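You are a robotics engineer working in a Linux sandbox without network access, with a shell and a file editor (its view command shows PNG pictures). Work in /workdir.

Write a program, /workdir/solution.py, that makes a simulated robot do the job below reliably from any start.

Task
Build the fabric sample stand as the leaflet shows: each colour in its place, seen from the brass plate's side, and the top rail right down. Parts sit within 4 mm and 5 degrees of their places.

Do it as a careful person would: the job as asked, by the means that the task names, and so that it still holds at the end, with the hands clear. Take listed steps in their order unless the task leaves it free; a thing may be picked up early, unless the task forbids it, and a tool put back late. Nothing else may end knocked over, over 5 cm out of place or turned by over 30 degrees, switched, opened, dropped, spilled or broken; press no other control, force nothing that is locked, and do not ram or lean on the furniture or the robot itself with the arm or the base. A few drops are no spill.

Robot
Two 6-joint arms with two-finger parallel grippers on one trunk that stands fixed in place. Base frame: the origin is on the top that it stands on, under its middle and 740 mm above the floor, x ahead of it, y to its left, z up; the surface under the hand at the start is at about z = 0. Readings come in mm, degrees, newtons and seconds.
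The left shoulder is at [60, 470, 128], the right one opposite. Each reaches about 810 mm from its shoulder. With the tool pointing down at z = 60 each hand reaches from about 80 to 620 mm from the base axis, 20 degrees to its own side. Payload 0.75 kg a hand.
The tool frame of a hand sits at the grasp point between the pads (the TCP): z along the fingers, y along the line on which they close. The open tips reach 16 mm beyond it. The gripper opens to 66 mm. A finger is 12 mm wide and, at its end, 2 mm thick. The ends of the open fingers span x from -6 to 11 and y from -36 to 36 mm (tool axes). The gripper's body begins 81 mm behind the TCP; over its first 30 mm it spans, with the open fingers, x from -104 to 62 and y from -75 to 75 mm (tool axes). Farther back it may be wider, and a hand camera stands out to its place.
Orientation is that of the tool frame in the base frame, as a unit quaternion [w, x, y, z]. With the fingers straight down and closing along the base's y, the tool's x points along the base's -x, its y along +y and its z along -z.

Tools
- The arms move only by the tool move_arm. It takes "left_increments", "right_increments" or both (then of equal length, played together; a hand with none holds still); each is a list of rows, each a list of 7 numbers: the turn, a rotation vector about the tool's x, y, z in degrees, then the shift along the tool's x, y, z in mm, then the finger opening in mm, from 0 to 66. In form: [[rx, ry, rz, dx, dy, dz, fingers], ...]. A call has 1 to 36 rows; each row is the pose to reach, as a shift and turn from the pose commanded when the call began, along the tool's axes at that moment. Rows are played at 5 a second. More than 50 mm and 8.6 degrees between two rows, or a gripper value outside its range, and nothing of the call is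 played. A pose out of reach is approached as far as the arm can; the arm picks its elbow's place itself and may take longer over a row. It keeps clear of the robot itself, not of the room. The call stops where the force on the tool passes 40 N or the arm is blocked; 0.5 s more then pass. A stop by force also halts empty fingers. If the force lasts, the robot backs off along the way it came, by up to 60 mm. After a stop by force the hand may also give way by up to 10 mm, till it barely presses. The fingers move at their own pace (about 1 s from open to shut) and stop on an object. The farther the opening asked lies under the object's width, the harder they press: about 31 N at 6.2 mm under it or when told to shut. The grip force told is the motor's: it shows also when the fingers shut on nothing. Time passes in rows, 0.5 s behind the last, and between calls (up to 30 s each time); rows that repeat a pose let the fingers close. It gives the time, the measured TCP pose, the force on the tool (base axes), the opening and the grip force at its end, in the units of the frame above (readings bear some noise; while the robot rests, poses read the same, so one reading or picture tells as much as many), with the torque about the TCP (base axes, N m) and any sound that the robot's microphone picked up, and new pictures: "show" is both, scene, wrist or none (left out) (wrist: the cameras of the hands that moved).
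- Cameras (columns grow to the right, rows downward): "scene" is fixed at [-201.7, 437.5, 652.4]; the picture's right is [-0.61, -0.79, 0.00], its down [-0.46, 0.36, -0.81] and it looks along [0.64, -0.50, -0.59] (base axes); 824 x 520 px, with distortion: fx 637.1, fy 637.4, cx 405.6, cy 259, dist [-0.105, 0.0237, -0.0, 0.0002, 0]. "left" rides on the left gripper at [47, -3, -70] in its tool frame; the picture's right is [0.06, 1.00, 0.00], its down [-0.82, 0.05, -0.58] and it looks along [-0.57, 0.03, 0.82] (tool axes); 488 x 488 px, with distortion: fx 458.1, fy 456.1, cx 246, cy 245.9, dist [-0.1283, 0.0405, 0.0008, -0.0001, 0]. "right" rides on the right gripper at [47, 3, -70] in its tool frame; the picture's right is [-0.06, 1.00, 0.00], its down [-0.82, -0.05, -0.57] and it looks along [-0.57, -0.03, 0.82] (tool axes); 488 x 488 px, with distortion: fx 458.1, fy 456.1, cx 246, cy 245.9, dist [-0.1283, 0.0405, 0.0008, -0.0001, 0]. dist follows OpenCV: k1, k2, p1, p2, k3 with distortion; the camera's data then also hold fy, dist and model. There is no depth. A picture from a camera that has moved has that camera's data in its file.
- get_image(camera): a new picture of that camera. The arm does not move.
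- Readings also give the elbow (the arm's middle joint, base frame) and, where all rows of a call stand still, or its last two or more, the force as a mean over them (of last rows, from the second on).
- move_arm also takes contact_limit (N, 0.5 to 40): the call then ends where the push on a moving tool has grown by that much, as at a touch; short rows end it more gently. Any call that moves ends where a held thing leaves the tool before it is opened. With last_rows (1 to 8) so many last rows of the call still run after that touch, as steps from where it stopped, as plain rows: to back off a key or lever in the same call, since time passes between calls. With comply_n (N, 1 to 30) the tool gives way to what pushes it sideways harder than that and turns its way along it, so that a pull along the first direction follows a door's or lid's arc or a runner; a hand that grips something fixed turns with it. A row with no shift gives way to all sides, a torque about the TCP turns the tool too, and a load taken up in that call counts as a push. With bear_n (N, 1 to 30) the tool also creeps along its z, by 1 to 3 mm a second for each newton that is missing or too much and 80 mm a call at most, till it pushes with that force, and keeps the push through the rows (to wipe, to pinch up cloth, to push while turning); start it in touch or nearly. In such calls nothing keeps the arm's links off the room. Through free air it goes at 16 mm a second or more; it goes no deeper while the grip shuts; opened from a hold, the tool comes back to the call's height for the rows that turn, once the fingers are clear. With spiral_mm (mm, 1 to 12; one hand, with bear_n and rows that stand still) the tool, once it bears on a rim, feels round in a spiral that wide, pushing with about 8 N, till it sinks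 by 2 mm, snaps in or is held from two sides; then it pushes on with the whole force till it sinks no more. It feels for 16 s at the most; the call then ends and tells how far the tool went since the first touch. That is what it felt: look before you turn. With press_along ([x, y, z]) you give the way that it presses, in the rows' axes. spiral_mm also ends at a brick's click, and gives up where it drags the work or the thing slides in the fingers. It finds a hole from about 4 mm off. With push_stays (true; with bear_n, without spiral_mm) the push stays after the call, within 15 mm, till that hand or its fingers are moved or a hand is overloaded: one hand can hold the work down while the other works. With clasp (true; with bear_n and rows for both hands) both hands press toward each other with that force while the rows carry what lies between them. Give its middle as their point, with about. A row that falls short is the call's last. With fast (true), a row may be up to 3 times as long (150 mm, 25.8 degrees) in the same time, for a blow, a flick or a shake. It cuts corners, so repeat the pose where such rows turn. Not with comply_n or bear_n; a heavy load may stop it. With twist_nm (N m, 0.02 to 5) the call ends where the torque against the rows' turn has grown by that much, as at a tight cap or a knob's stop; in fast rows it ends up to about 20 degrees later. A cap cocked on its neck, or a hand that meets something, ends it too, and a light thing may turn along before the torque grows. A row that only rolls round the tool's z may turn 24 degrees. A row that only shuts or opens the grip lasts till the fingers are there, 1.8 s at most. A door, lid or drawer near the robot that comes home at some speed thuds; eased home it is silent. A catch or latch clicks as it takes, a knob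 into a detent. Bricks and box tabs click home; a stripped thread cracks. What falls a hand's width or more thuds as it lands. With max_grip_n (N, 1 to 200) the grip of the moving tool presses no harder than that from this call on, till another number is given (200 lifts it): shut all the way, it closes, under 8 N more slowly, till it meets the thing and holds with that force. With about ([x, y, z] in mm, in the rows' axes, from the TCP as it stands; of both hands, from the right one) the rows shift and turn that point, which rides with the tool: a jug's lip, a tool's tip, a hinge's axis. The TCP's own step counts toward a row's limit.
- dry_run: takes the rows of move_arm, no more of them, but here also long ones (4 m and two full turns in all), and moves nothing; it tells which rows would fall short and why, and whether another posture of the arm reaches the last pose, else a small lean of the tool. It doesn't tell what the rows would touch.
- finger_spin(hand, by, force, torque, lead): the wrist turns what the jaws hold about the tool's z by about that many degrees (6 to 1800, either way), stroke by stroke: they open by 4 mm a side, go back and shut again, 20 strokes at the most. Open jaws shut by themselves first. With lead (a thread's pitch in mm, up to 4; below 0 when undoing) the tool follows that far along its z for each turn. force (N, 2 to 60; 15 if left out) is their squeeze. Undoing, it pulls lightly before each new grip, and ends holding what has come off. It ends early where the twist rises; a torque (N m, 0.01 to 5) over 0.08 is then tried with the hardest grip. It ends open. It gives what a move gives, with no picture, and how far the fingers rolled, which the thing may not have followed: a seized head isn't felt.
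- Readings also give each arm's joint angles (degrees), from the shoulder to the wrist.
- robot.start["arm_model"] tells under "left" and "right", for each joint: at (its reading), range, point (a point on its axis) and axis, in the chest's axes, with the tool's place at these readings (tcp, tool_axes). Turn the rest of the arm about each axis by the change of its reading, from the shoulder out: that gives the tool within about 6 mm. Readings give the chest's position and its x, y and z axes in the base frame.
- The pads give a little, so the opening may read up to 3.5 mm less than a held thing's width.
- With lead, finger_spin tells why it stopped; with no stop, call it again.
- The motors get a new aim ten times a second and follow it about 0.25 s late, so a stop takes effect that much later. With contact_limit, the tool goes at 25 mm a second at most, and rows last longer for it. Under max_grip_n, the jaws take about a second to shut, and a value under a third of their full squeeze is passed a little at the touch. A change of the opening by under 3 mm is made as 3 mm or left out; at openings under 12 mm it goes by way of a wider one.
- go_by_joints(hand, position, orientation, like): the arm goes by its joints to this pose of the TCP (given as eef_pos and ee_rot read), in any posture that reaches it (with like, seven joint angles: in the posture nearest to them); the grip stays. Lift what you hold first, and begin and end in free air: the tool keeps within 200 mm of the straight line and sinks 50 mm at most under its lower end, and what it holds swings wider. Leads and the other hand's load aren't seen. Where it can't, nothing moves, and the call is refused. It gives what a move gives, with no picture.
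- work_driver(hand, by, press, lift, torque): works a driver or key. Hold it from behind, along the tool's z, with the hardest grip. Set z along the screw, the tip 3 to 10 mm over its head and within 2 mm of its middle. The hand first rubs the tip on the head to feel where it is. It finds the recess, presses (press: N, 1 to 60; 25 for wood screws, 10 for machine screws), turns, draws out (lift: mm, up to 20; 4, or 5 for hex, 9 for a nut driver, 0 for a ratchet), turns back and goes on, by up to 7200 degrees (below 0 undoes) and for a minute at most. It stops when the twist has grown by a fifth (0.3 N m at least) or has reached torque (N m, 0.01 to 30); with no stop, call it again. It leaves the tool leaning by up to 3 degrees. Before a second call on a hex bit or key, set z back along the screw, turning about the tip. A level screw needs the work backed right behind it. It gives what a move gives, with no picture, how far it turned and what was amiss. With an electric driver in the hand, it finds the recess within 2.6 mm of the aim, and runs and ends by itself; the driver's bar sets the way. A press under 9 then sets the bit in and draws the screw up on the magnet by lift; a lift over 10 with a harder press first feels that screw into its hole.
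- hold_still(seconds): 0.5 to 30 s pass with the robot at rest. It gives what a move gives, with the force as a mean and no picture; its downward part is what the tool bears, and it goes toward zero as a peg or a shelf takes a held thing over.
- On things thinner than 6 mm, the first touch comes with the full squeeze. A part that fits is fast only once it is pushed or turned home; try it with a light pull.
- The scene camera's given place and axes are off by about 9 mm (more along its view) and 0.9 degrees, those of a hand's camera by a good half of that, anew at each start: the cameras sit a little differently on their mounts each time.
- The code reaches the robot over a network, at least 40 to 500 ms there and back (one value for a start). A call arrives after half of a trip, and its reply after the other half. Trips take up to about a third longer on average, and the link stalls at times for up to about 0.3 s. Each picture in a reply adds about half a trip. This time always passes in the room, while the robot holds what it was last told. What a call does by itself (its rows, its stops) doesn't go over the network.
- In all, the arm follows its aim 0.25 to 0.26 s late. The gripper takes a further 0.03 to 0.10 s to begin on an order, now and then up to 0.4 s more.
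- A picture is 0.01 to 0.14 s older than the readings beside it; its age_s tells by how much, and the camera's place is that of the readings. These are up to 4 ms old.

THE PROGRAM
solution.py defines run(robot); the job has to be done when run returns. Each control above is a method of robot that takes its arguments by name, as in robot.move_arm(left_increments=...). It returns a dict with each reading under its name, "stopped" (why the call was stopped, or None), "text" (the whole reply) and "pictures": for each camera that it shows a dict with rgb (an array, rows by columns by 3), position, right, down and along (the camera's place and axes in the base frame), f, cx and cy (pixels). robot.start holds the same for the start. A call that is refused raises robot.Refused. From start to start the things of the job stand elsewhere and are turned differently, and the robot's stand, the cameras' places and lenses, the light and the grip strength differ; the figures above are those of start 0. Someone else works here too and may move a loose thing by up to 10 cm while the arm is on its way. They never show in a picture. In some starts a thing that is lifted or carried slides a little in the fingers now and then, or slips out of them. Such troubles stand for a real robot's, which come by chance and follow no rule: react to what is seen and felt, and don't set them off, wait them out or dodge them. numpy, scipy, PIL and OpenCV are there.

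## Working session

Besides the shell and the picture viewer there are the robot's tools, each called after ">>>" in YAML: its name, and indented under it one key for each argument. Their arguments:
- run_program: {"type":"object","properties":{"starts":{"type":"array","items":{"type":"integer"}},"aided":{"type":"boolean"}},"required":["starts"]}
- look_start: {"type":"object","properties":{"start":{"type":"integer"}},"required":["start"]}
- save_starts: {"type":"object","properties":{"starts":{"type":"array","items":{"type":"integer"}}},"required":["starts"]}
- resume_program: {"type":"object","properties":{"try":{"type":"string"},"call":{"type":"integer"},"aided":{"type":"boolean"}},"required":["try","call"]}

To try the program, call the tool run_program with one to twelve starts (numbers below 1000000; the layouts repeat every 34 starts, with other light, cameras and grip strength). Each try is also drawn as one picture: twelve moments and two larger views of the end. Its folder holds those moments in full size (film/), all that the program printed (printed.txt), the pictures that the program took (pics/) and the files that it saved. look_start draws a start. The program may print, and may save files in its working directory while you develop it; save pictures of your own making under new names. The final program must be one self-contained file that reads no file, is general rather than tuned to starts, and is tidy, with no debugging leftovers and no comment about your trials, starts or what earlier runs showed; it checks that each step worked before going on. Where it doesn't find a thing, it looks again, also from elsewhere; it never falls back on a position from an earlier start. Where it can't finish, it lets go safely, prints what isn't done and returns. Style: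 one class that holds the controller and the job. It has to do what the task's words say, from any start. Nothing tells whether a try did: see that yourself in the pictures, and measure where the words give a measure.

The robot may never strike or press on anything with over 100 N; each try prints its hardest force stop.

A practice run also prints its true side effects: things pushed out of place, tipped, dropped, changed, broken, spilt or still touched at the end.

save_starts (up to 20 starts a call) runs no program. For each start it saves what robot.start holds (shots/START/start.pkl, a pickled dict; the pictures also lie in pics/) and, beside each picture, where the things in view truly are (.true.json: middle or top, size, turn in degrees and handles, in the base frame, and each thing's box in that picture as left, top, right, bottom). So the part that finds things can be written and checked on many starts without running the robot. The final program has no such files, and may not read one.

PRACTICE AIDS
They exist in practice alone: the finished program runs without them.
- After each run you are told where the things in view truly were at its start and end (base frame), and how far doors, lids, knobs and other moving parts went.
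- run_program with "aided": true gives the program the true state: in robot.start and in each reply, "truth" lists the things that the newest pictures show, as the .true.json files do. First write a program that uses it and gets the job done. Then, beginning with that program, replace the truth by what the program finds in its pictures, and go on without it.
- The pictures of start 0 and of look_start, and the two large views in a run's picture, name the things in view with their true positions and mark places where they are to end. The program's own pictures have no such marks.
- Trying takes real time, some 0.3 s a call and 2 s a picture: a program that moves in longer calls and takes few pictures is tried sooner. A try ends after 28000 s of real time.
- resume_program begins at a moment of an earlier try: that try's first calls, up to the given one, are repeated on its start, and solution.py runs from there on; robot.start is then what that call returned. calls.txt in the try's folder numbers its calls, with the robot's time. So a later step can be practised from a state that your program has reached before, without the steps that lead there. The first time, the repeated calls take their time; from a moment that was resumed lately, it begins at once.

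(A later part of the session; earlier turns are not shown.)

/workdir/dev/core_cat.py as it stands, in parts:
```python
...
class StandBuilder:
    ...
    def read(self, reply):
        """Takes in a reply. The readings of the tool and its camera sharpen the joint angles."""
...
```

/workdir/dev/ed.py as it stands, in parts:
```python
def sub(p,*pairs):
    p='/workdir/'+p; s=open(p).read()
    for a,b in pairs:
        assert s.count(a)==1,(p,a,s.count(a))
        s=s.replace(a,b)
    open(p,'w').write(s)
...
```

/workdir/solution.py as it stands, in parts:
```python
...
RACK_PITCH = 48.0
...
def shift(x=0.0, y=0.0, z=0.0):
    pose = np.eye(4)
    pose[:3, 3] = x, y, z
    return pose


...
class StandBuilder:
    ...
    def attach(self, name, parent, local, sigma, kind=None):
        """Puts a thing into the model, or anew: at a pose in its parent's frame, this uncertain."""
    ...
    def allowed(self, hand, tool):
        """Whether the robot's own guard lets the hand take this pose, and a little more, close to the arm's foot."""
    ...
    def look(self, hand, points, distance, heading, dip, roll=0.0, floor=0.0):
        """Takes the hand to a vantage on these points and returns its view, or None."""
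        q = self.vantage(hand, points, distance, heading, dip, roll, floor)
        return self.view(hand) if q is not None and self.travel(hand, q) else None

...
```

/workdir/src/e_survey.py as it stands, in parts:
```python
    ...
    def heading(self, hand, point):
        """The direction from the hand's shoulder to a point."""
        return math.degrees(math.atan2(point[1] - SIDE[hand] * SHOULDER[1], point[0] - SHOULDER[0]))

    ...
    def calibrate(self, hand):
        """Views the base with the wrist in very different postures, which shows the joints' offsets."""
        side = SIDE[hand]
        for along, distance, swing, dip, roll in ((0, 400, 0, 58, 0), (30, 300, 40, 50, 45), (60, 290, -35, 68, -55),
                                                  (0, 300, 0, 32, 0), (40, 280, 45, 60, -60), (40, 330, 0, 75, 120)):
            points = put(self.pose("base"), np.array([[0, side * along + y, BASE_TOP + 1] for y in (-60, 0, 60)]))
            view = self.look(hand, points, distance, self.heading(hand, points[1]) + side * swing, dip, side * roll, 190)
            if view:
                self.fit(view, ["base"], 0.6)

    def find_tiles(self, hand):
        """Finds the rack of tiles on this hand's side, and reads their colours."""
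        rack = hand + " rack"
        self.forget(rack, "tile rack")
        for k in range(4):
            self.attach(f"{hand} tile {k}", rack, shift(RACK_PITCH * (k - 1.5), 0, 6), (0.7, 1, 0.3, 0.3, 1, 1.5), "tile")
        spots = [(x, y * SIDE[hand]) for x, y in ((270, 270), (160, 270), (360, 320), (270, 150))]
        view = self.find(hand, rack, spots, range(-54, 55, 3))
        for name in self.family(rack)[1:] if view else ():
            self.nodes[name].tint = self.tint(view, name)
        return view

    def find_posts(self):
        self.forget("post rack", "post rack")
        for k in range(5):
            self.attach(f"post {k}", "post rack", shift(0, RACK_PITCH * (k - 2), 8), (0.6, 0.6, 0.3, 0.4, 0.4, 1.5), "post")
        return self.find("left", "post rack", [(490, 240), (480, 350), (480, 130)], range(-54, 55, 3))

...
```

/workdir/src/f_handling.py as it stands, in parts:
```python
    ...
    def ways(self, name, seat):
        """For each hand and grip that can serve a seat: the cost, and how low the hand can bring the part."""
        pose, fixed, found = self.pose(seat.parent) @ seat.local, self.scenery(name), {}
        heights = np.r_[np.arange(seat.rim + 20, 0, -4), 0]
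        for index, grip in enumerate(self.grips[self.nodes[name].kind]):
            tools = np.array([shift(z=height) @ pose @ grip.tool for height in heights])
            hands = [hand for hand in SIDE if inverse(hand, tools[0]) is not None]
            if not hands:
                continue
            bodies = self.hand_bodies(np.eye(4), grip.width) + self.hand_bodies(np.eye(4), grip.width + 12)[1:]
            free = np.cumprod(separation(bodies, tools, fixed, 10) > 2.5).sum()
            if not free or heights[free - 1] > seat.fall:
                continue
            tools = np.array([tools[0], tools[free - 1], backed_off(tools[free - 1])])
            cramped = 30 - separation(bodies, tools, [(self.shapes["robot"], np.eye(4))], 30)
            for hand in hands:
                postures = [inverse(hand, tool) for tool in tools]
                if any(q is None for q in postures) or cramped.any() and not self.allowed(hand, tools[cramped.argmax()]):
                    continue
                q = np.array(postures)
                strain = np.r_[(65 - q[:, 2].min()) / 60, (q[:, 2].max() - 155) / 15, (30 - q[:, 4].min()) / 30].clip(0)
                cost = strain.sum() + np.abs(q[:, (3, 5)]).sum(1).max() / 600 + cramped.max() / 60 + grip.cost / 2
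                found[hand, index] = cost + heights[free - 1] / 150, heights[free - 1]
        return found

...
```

```bash
cd /workdir; cat src/g_job.py; cat dev/mk.sh dev/harness.py dev/s5.py
```

```text
    # ------------------------------------------------------------------ mishaps

    def clearings(self, name, rests, yaws, most):
        """Seats for a part on free places of the table, those in front of the base first."""
        front = (self.pose("base")[0, 3] - 140, 0)
        places = np.array(list(itertools.product(range(150, 560, 40), range(-400, 401, 70))))
        places = np.array([shift(*place) for place in places[np.argsort(norm(places - front, axis=1))]])
        for rest, yaw in itertools.product(rests, yaws):
            poses = places @ turn(2, yaw) @ rest
            free = separation([(self.shape(name), np.eye(4))], poses, self.things(name), 50) > 40
            yield from (make_seat(None, pose) for pose in poses[free][:most])

    def set_down(self, hand):
        """Stands the part that this hand holds on a free place of the table, which it returns."""
        name = self.load(hand)
        way = hand, [grip is self.arms[hand].grip for grip in self.grips[self.nodes[name].kind]].index(True)
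        for stop in self.clearings(name, make_rests(self.nodes[name].kind), (0, 90), 8):
            for turned in both_ways(stop):
                if self.load(hand) and way in self.ways(name, turned):
                    self.leave(hand, name, turned, 0)
                    if not self.load(hand):
                        return [turned]
        return []

    def free_hands(self):
        """Lets go safely and parks both arms. Returns the seats into which parts were put."""
        seats = []
        for hand, arm in self.arms.items():
            with contextlib.suppress(InterruptedError):
                seats += self.set_down(hand) if self.load(hand) else []
            if arm.gap < OPEN and not self.load(hand):
                self.slide(hand, backed_off(self.pose(hand)))
                self.fingers(hand, OPEN)
        for hand in [*SIDE, "left"]:
            with contextlib.suppress(InterruptedError):
                self.park(hand)
        return seats

    def examine(self, name, hand):
        """Measures a fallen part from close by. Tells a post's top from its foot, and picks a tile's handiest edge."""
        kind, half = self.nodes[name].kind, shift(z=self.shape(name).high[2] / 2)
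        turns = [half @ turn(0, angle) @ inv(half) for angle in range(0, 360, 90 if kind == "tile" else 180)]
        merits = np.zeros(len(turns))
        self.loosen(name, (3, 3, 3, 3, 3, 3), self.pose(name) @ half)
        for swing in (0, 55, -55):
            points = put(self.pose(name), self.shape(name).box)
            view = self.look(hand, points, 220, self.heading(hand, points.mean(0)) + swing, 55)
            if view and self.fit(view, [name])[name] and kind == "post":
                merits += [self.agreement(view, name, turned) for turned in turns]
        for k, turned in enumerate(turns if kind == "tile" else ()):
            merits[k] = -min(self.ways(name, make_seat(None, self.pose(name) @ turned, 16)).values(), default=(9,))[0]
        self.attach(name, None, self.pose(name) @ turns[merits.argmax()], np.ones(6))

    def recover(self, name, seats):
        """Finds everything again after a mishap, the part in one of these seats or on the table."""
        seats = self.free_hands() + seats
        if any(map(self.load, SIDE)):
            return False
        last = self.pose(name)
        self.forget(name)
        for thing in self.parts():
            known = self.pose(thing)
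            if thing != name and self.nodes[thing].parent is None and not self.search(thing, known):
                self.lay(thing, known, 5)
        for seat in filter(lambda seat: seat.parent, seats):
            self.assume(name, seat)
            hand = self.hands_near(self.pose(name)[:3, 3])[0]
            self.park(OTHER[hand])
            if self.confirm(name, hand, 2):
                return True
        self.forget(name)
        hand = self.search(name, last)
        if hand and self.pose(name)[2, 2] < 0.5:
            self.examine(name, hand)
        return hand is not None

    # ------------------------------------------------------------------ the job

    def seated(self, name, seat):
        """Whether the model has the part in this seat, with no corner more than about 3 mm out."""
        shape = self.shape(name)
        misses = [put(self.pose(name), shape.box) - put(self.pose(seat.parent) @ way.local, shape.box)
                  for way in both_ways(seat)]
        return self.nodes[name].parent == seat.parent and norm(misses, axis=2).max(1).min() < 3 + shape.high[2] / 100

    def install(self, name, seat, stops):
        """Brings a part into its seat, by way of a stop if need be, and tries again after a mishap."""
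        for _ in range(8):
            origin = make_seat(self.nodes[name].parent, self.nodes[name].local)
            upright, *lying = make_rests(self.nodes[name].kind)
            move = self.plan(name, seat, itertools.chain(stops, self.clearings(name, [upright], (0, 90, 45, -45), 4),
                                                         self.clearings(name, lying, (90, 45, -45, 0), 2)))
            if move is None:
                return False
            hand, grip, target, lowest = move
            taken = False
            try:
                done = (taken := self.take(hand, name, grip)) and self.leave(hand, name, target, lowest)
            except InterruptedError as mishap:
                print(mishap)
                done = False
            if not done:
                grip.cost += 0.2
                if not self.recover(name, [origin] + [target] * taken):
                    return False
            if self.seated(name, seat):
                return True
        return False

    def steps(self):
        """The leaflet's steps: what is to be fitted, the part, its seat, and seats that can serve as stops."""
        sockets = [make_seat("base", shift(0, PITCH * k, SOCKET_FLOOR), BASE_TOP - SOCKET_FLOOR) for k in range(-2, 3)]
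        steps = [(f"post {k + 1}", f"post {4 - k}", sockets[k], sockets[k + 1:]) for k in range(5)]
        colours, names = sum(ROWS, ()), [name for name in self.parts() if self.nodes[name].kind == "tile"]
        misfits = [[norm(self.nodes[name].tint - shades(TINT[colour])) for name in names] for colour in colours]
        top = SOCKET_FLOOR + POST_HEIGHT
        for k, tile in zip(*linear_sum_assignment(misfits)):
            floor = BASE_TOP + TILE_SIDE * (k // 4)
            seat = make_seat("base", shift(0, PITCH * (1.5 - k % 4), floor), top - floor, top - floor - 25)
            steps.append((f"the {colours[k]} tile", names[tile], seat, []))
        return steps + [("the rail", "rail", make_seat("base", shift(z=top - RAIL_POCKET), RAIL_POCKET), [])]

    def build(self):
        if self.survey():
            steps = self.steps()
            while steps and self.install(*steps[0][1:]):
                steps.pop(0)
            print("Not fitted: " + ", ".join(step[0] for step in steps) if steps else "The stand is built.")
        else:
            print("Not done: a part of the kit was not found, so nothing is fitted.")
        self.free_hands()


def run(robot):
    StandBuilder(robot).build()
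#!/bin/bash
# usage: mk.sh script.py [run call]
cd /workdir; cat src/[a-z]_*.py > solution.py
if [ -n "$2" ]; then echo "RESUME='/workdir/runs/$2/state_$3.pkl'; CALL0=$3" >> solution.py; else echo "RESUME=None; CALL0=0" >> solution.py; fi
cat dev/harness.py $1 >> solution.py; python3 -m py_compile solution.py

import pickle, time, os, copy, traceback
np.set_printoptions(suppress=True,linewidth=200,precision=2)
class Tap:
    def __init__(s,robot): s.r=robot; s.start=robot.start; s.Refused=robot.Refused; s.n=CALL0; s.last=robot.start; s.truth={}
    def __getattr__(s,k):
        f=getattr(s.r,k)
        def g(**kw):
            r=f(**kw); s.n+=1; s.last=r; return r
        return g
class Dev(StandBuilder):
    def __init__(s,robot):
        s.out=open('out.txt','w',buffering=1); s.nv=0; s.t0=time.process_time(); os.makedirs('v',exist_ok=True); s.moves=[]
        if RESUME:
            s.robot=Tap(robot); s.shapes=make_shapes(); s.grips=make_grips(); vars(s).update(pickle.load(open(RESUME,'rb'))); s.read(robot.start)
        if RESUME:
            vars(s).pop('seat',None)
            for k,n in s.nodes.items():
                if not hasattr(n,'tint'): n.tint=s.tints.get(k,shades(TINT.get(n.kind,(0,0,0))))
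        if not RESUME: super().__init__(Tap(robot))
    def log(s,*a): print(f"[{s.robot.n} t{s.robot.last.get('t',0):.0f} c{time.process_time()-s.t0:.0f}]",*a,file=s.out)
    def dump(s): return {k:copy.deepcopy(v) for k,v in vars(s).items() if k not in('robot','shapes','grips','out','t0','moves','rgb','nv')}
    def mark(s,tag):
        pickle.dump(s.dump(),open(f'state_{s.robot.n}.pkl','wb')); s.log('MARK',tag)
    def view(s,hand):
        v=super().view(hand); s.nv+=1; v.n=s.nv; v.rgb=s.robot.last['pictures'][hand]['rgb']; v.k=0
        pickle.dump((hand,s.robot.last,s.dump()),open(f'v/{s.nv:03d}.pkl','wb')); return v
    def draw(b,view,names,text):
        im=np.ascontiguousarray(view.rgb[:,:,::-1]); s=b.outline(view,names)
        if len(s.owner):
            _,px,n,_=b.linearise(view,s); t,f=b.edges_near(view,px,n,2); g=f&(norm(t-px,axis=1)<1)
            for p,k,r in zip(px,g,s.rim): cv2.circle(im,tuple(int(v) for v in p*16),18,((0,255,0) if r else (255,255,0)) if k else ((0,0,255) if r else (255,0,255)),-1,cv2.LINE_AA,4)
        im=im[::-1,::-1].copy(); cv2.putText(im,f'{view.n} {text}',(5,22),0,0.7,(0,0,255),2); cv2.imwrite(f'v/{view.n:03d}.jpg',im)
    def fit(s,view,names,*a,**k):
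        m0=inv(s.pose(view.eye))@s.pose(names[0]); r=super().fit(view,names,*a,**k)
        if not getattr(s,'quiet',0):
            s.log('fit',view.n,view.eye[0],{k:round(float(v),2) for k,v in r.items()},coords(inv(m0)@inv(s.pose(view.eye))@s.pose(names[0])).round(1)); s.draw(view,names,f'{view.eye[0]} {names[0]} {r[names[0]]:.2f}')
        return r
    def spot(s,view,name,*a,**k):
        s.quiet=1; r=super().spot(view,name,*a,**k); s.quiet=0; s.log('spot',view.n,name,round(r,2),coords(s.pose(name)).round(1)); s.draw(view,s.family(name),f'{name} {r:.2f}'); return r
    def follow(s,hand,path,**k):
        q0=s.joints(hand); r=super().follow(hand,path,**k); a=s.arms[hand]; s.moves.append((hand,q0,path[-1],s.joints(hand),a.leads.copy(),a.way.copy(),len(path)))
        if not r: s.log('STOPPED',hand,s.robot.last['stopped'],[l for l in s.robot.last['text'].split('\n') if 'reach' in l],s.robot.last[hand+'_ft_force'])
        return r
    def route(s,hand,goal):
        r=super().route(hand,goal)
        if r is None: s.log('NO ROUTE',hand,s.joints(hand),goal)
        return r
    def vantage(s,hand,*a,**k):
        r=super().vantage(hand,*a,**k)
        if r is None: s.log('NO VANTAGE',hand,a)
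        return r
    def true(s,word,near):
        T=[t for t in s.robot.last.get('truth',[]) if word in t['name']]
        if not T: return None
        t=min(T,key=lambda t:norm(np.array(t['centre'])-near)); return t['centre'],t['yaw'],t['tilt']
    def tru(s,name):
        k=s.nodes[name].kind; w={'post':'grooved','tile':'fabric tile','rail':'top rail'}[k]; c=put(s.pose(name),(s.shape(name).low+s.shape(name).high)/2); t=s.true(w,c)
        return f'est {c.round(1)} {coords(s.pose(name))[3:].round(1)} true {t}'
    def rel(s,name):
        return coords(inv(s.pose(s.st.parent)@s.st.local)@s.pose(name)).round(1)
    def plan(s,name,*a,**k):
        r=super().plan(name,*a,**k)
        if r is None: s.log('NO PLAN',name)
        else: s.log('PLAN',name,r[0],'lean',round(math.degrees(math.acos(-r[1].tool[2,2]))),r[1].tool[:2,0].round(1),'to',coords(s.pose(r[2].parent)@r[2].local).round(),'fall',r[3])
        return r
    def take(s,hand,name,grip):
        s.st=None; r=super().take(hand,name,grip); s.log('TAKE',name,r,s.arms[hand].opening,coords(grip.tool@inv(s.pose(hand))@s.pose(name)).round(1)); return r
    def install(s,name,*a):
        r=super().install(name,*a); s.log('INSTALL',name,r); s.mark(name); return r
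    def survey(s):
        if RESUME: return True
        r=super().survey(); s.log('TINTS',{k:v.tint.round(2).tolist() for k,v in s.nodes.items() if v.kind=='tile'}); s.mark('survey'); return r
    def steps(s):
        r=super().steps(); s.log('STEPS',[x[:2] for x in r[5:13]]); return [x for x in r if not(RESUME and s.seated(x[1],x[2]))]
    def recover(s,name,*a):
        s.nr=getattr(s,'nr',0)+1; assert s.nr<7; s.st=None; s.log('RECOVER',name); s.mark('mishap'); r=super().recover(name,*a); s.log('RECOVERED',name,r); return r
    def leave(s,hand,name,seat,lowest):
        s.st=seat; s.held=name; r=super().leave(hand,name,seat,lowest); s.log('LEAVE',name,r,s.rel(name),s.tru(name)); s.st=None; return r
    def watch(s,hand,name,*a):
        r=super().watch(hand,name,*a); s.log('  watch',r,'hd',round(math.degrees(math.atan2(*s.pose(OTHER[hand]+' eye')[1::-1,2]))),'rel',s.rel(name),'slip',coords(inv(s.nodes[name].local)@inv(s.pose(hand))@s.pose(name)).round(1),s.tru(name)); return r
    def slide(s,hand,goal,*a,**k):
        r=super().slide(hand,goal,*a,**k)
        if getattr(s,'st',None) and s.load(hand): s.log('  slid',s.rel(s.held),s.robot.last[hand+'_ft_force'],s.arms[hand].opening)
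        return r
    def dip(s,hand,*a,**k):
        q=s.joints(hand); r=super().dip(hand,*a,**k); s.log('  slid',s.rel(s.held),'dip',round(a[1],1),s.joints(hand)-q,s.robot.last[hand+'_ft_force']); return r
    def trim(s,hand,goal,tip,*a,**k):
        n=s.robot.n; r=super().trim(hand,goal,tip,*a,**k); s.log('  trim',s.robot.n-n,(put(s.pose(hand),tip)-put(goal,tip)).round(1).ravel(),coords(s.pose(hand)@inv(goal))[3:].round(1)); return r
    def splay(s,hand,name,seat):
        s.quiet=1; r=super().splay(hand,name,seat); s.quiet=0
        T=[t for t in s.robot.last.get('truth',[]) if 'grooved' in t['name']]; s.log('  SPLAY',s.nv,round(r,1),[(t['centre'][0],t['centre'][1]) for t in T],s.tru(name)); return r
    def confirm(s,name,*a):
        r=super().confirm(name,*a); s.log('CONFIRM',name,r,s.nodes[name].parent,s.tru(name)); return r
    def tint(s,view,name):
        r=super().tint(view,name); t=s.nodes[name].tint; s.log('  TINT',view.n,name,r,r-t,round(norm((r-t)*(.3,1,1))/(0.25+0.3*norm(t[1:])),2)); return r
    def search(s,name,*a):
        r=super().search(name,*a); s.log('SEARCH',name,r,coords(s.pose(name)).round(1)); return r
    def centre(s,view,name):
        m=s.pose(name); super().centre(view,name); s.log('  CENTRE',coords(inv(m)@s.pose(name)).round(1))
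    def agreement(s,view,name,t):
        if name=='rail': return super().agreement(view,name,t)
        r=super().agreement(view,name,t); s.log('  agree',view.n,r); return r
    def examine(s,name,*a):
        super().examine(name,*a); s.log('EXAMINED',name,s.tru(name)); s.mark('examined')
    def read(s,reply):
        for l in reply.get('text','').split('\n'):
            if any(w in l.lower() for w in('sound','thud','click','left the','slip')) and hasattr(s,'out') and 'robot' in vars(s): s.log('HEARD',l[:200])
        if reply.get('stopped') and hasattr(s,'out') and 'robot' in vars(s): s.log('STOP',reply['stopped'],[reply[h+'_opening'] for h in SIDE],[reply[h+'_eef_pos'] for h in SIDE])
        return super().read(reply)
def run(robot):
    b=Dev(robot)
    try: script(b)
    except Exception: b.log(traceback.format_exc()); raise
    finally: pickle.dump(b.moves,open('moves.pkl','wb'))
def script(b): b.build()
```

```bash
cd /workdir; cp -r src dev/src_v5; cat src/[a-z]_*.py > /tmp/f.py; awk 'length>120{print FILENAME":"FNR": "length}' src/*.py; python3 -m pyflakes /tmp/f.py 2>&1 | head; python3 - <<'E'
import re,ast
s=open('/tmp/f.py').read(); t=ast.parse(s)
names=[n.name for n in ast.walk(t) if isinstance(n,ast.FunctionDef)]+[x.id for n in t.body if isinstance(n,ast.Assign) for tg in n.targets for x in ast.walk(tg) if isinstance(x,ast.Name)]
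for n in names:
    c=len(re.findall(r'\b'+n+r'\b',s))
    if c<2: print('unused',n)
for f in ast.walk(t):
    if isinstance(f,ast.FunctionDef):
        used={x.id for x in ast.walk(f) if isinstance(x,ast.Name) and isinstance(x.ctx,ast.Load)}
        st={x.id for x in ast.walk(f) if isinstance(x,ast.Name) and isinstance(x.ctx,ast.Store)}|{a.arg for a in f.args.args}
        u=st-used-{'_'}
        if u: print(f.name,u)
E
wc /tmp/f.py
```

```text
src/e_survey.py:88: 121
src/e_survey.py:97: 122
src/e_survey.py:107: 124
src/f_handling.py:21: 121
python3.13: No module named pyflakes
unused __init__
edges_near {'self'}
straight {'self'}
heading {'self'}
hands_near {'self'}
 1357  8866 73342 /tmp/f.py
```

View /workdir/dev/a.png

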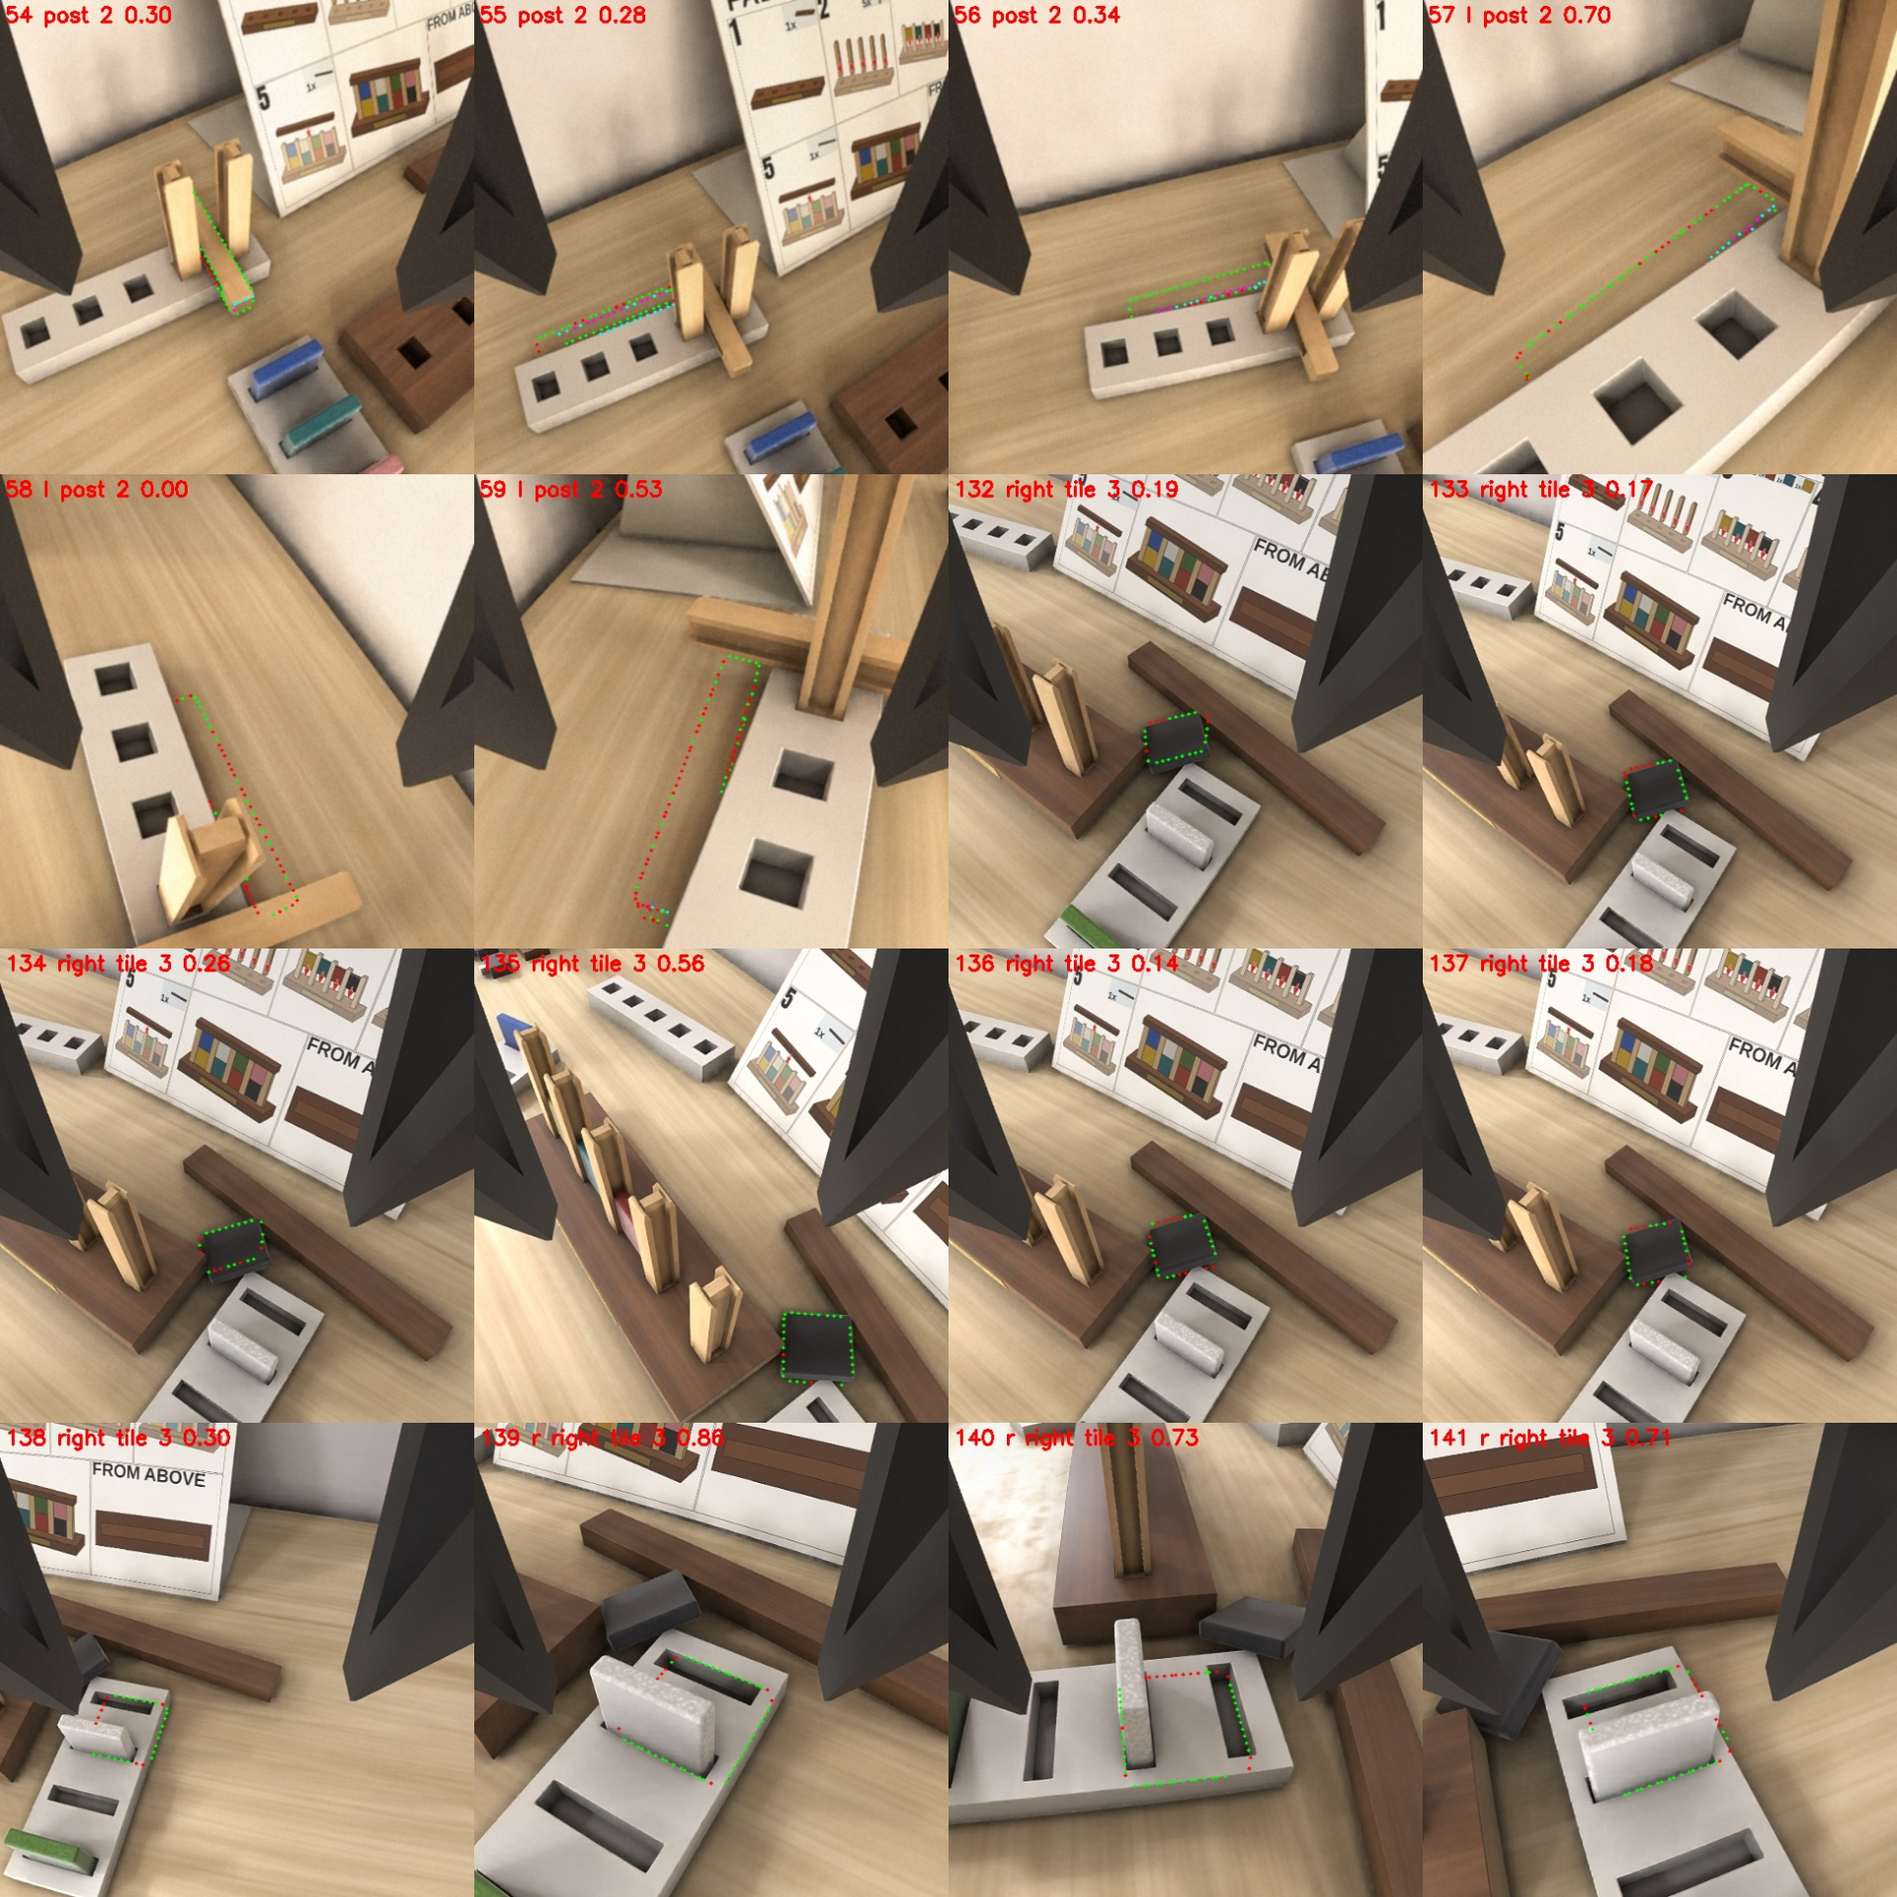

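```bash
cd /workdir; cat > /tmp/e.py <<'E'
import sys; sys.path.insert(0,'dev')
from ed import *
sub('src/e_survey.py',
("""            view = self.look(hand, points, distance, self.heading(hand, points[1]) + side * swing, dip, side * roll, 190)
""","""            heading = self.heading(hand, points[1]) + side * swing
            view = self.look(hand, points, distance, heading, dip, side * roll, 190)
"""),
("""            self.attach(f"{hand} tile {k}", rack, shift(RACK_PITCH * (k - 1.5), 0, 6), (0.7, 1, 0.3, 0.3, 1, 1.5), "tile")
""","""            slot = shift(RACK_PITCH * (k - 1.5), 0, 6)
            self.attach(f"{hand} tile {k}", rack, slot, (0.7, 1, 0.3, 0.3, 1, 1.5), "tile")
"""),
("""            self.attach(f"post {k}", "post rack", shift(0, RACK_PITCH * (k - 2), 8), (0.6, 0.6, 0.3, 0.4, 0.4, 1.5), "post")
""","""            slot = shift(0, RACK_PITCH * (k - 2), 8)
            self.attach(f"post {k}", "post rack", slot, (0.6, 0.6, 0.3, 0.4, 0.4, 1.5), "post")
"""))
sub('src/f_handling.py',
("""                if any(q is None for q in postures) or cramped.any() and not self.allowed(hand, tools[cramped.argmax()]):
                    continue
""","""                if any(q is None for q in postures):
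                    continue
                if cramped.any() and not self.allowed(hand, tools[cramped.argmax()]):
                    continue
"""))
E
python3 /tmp/e.py; awk 'length>120{print FILENAME":"FNR": "length}' src/*.py; cat src/[a-z]_*.py > solution.py; python3 -m py_compile solution.py && echo ok
```

```text
ok
```

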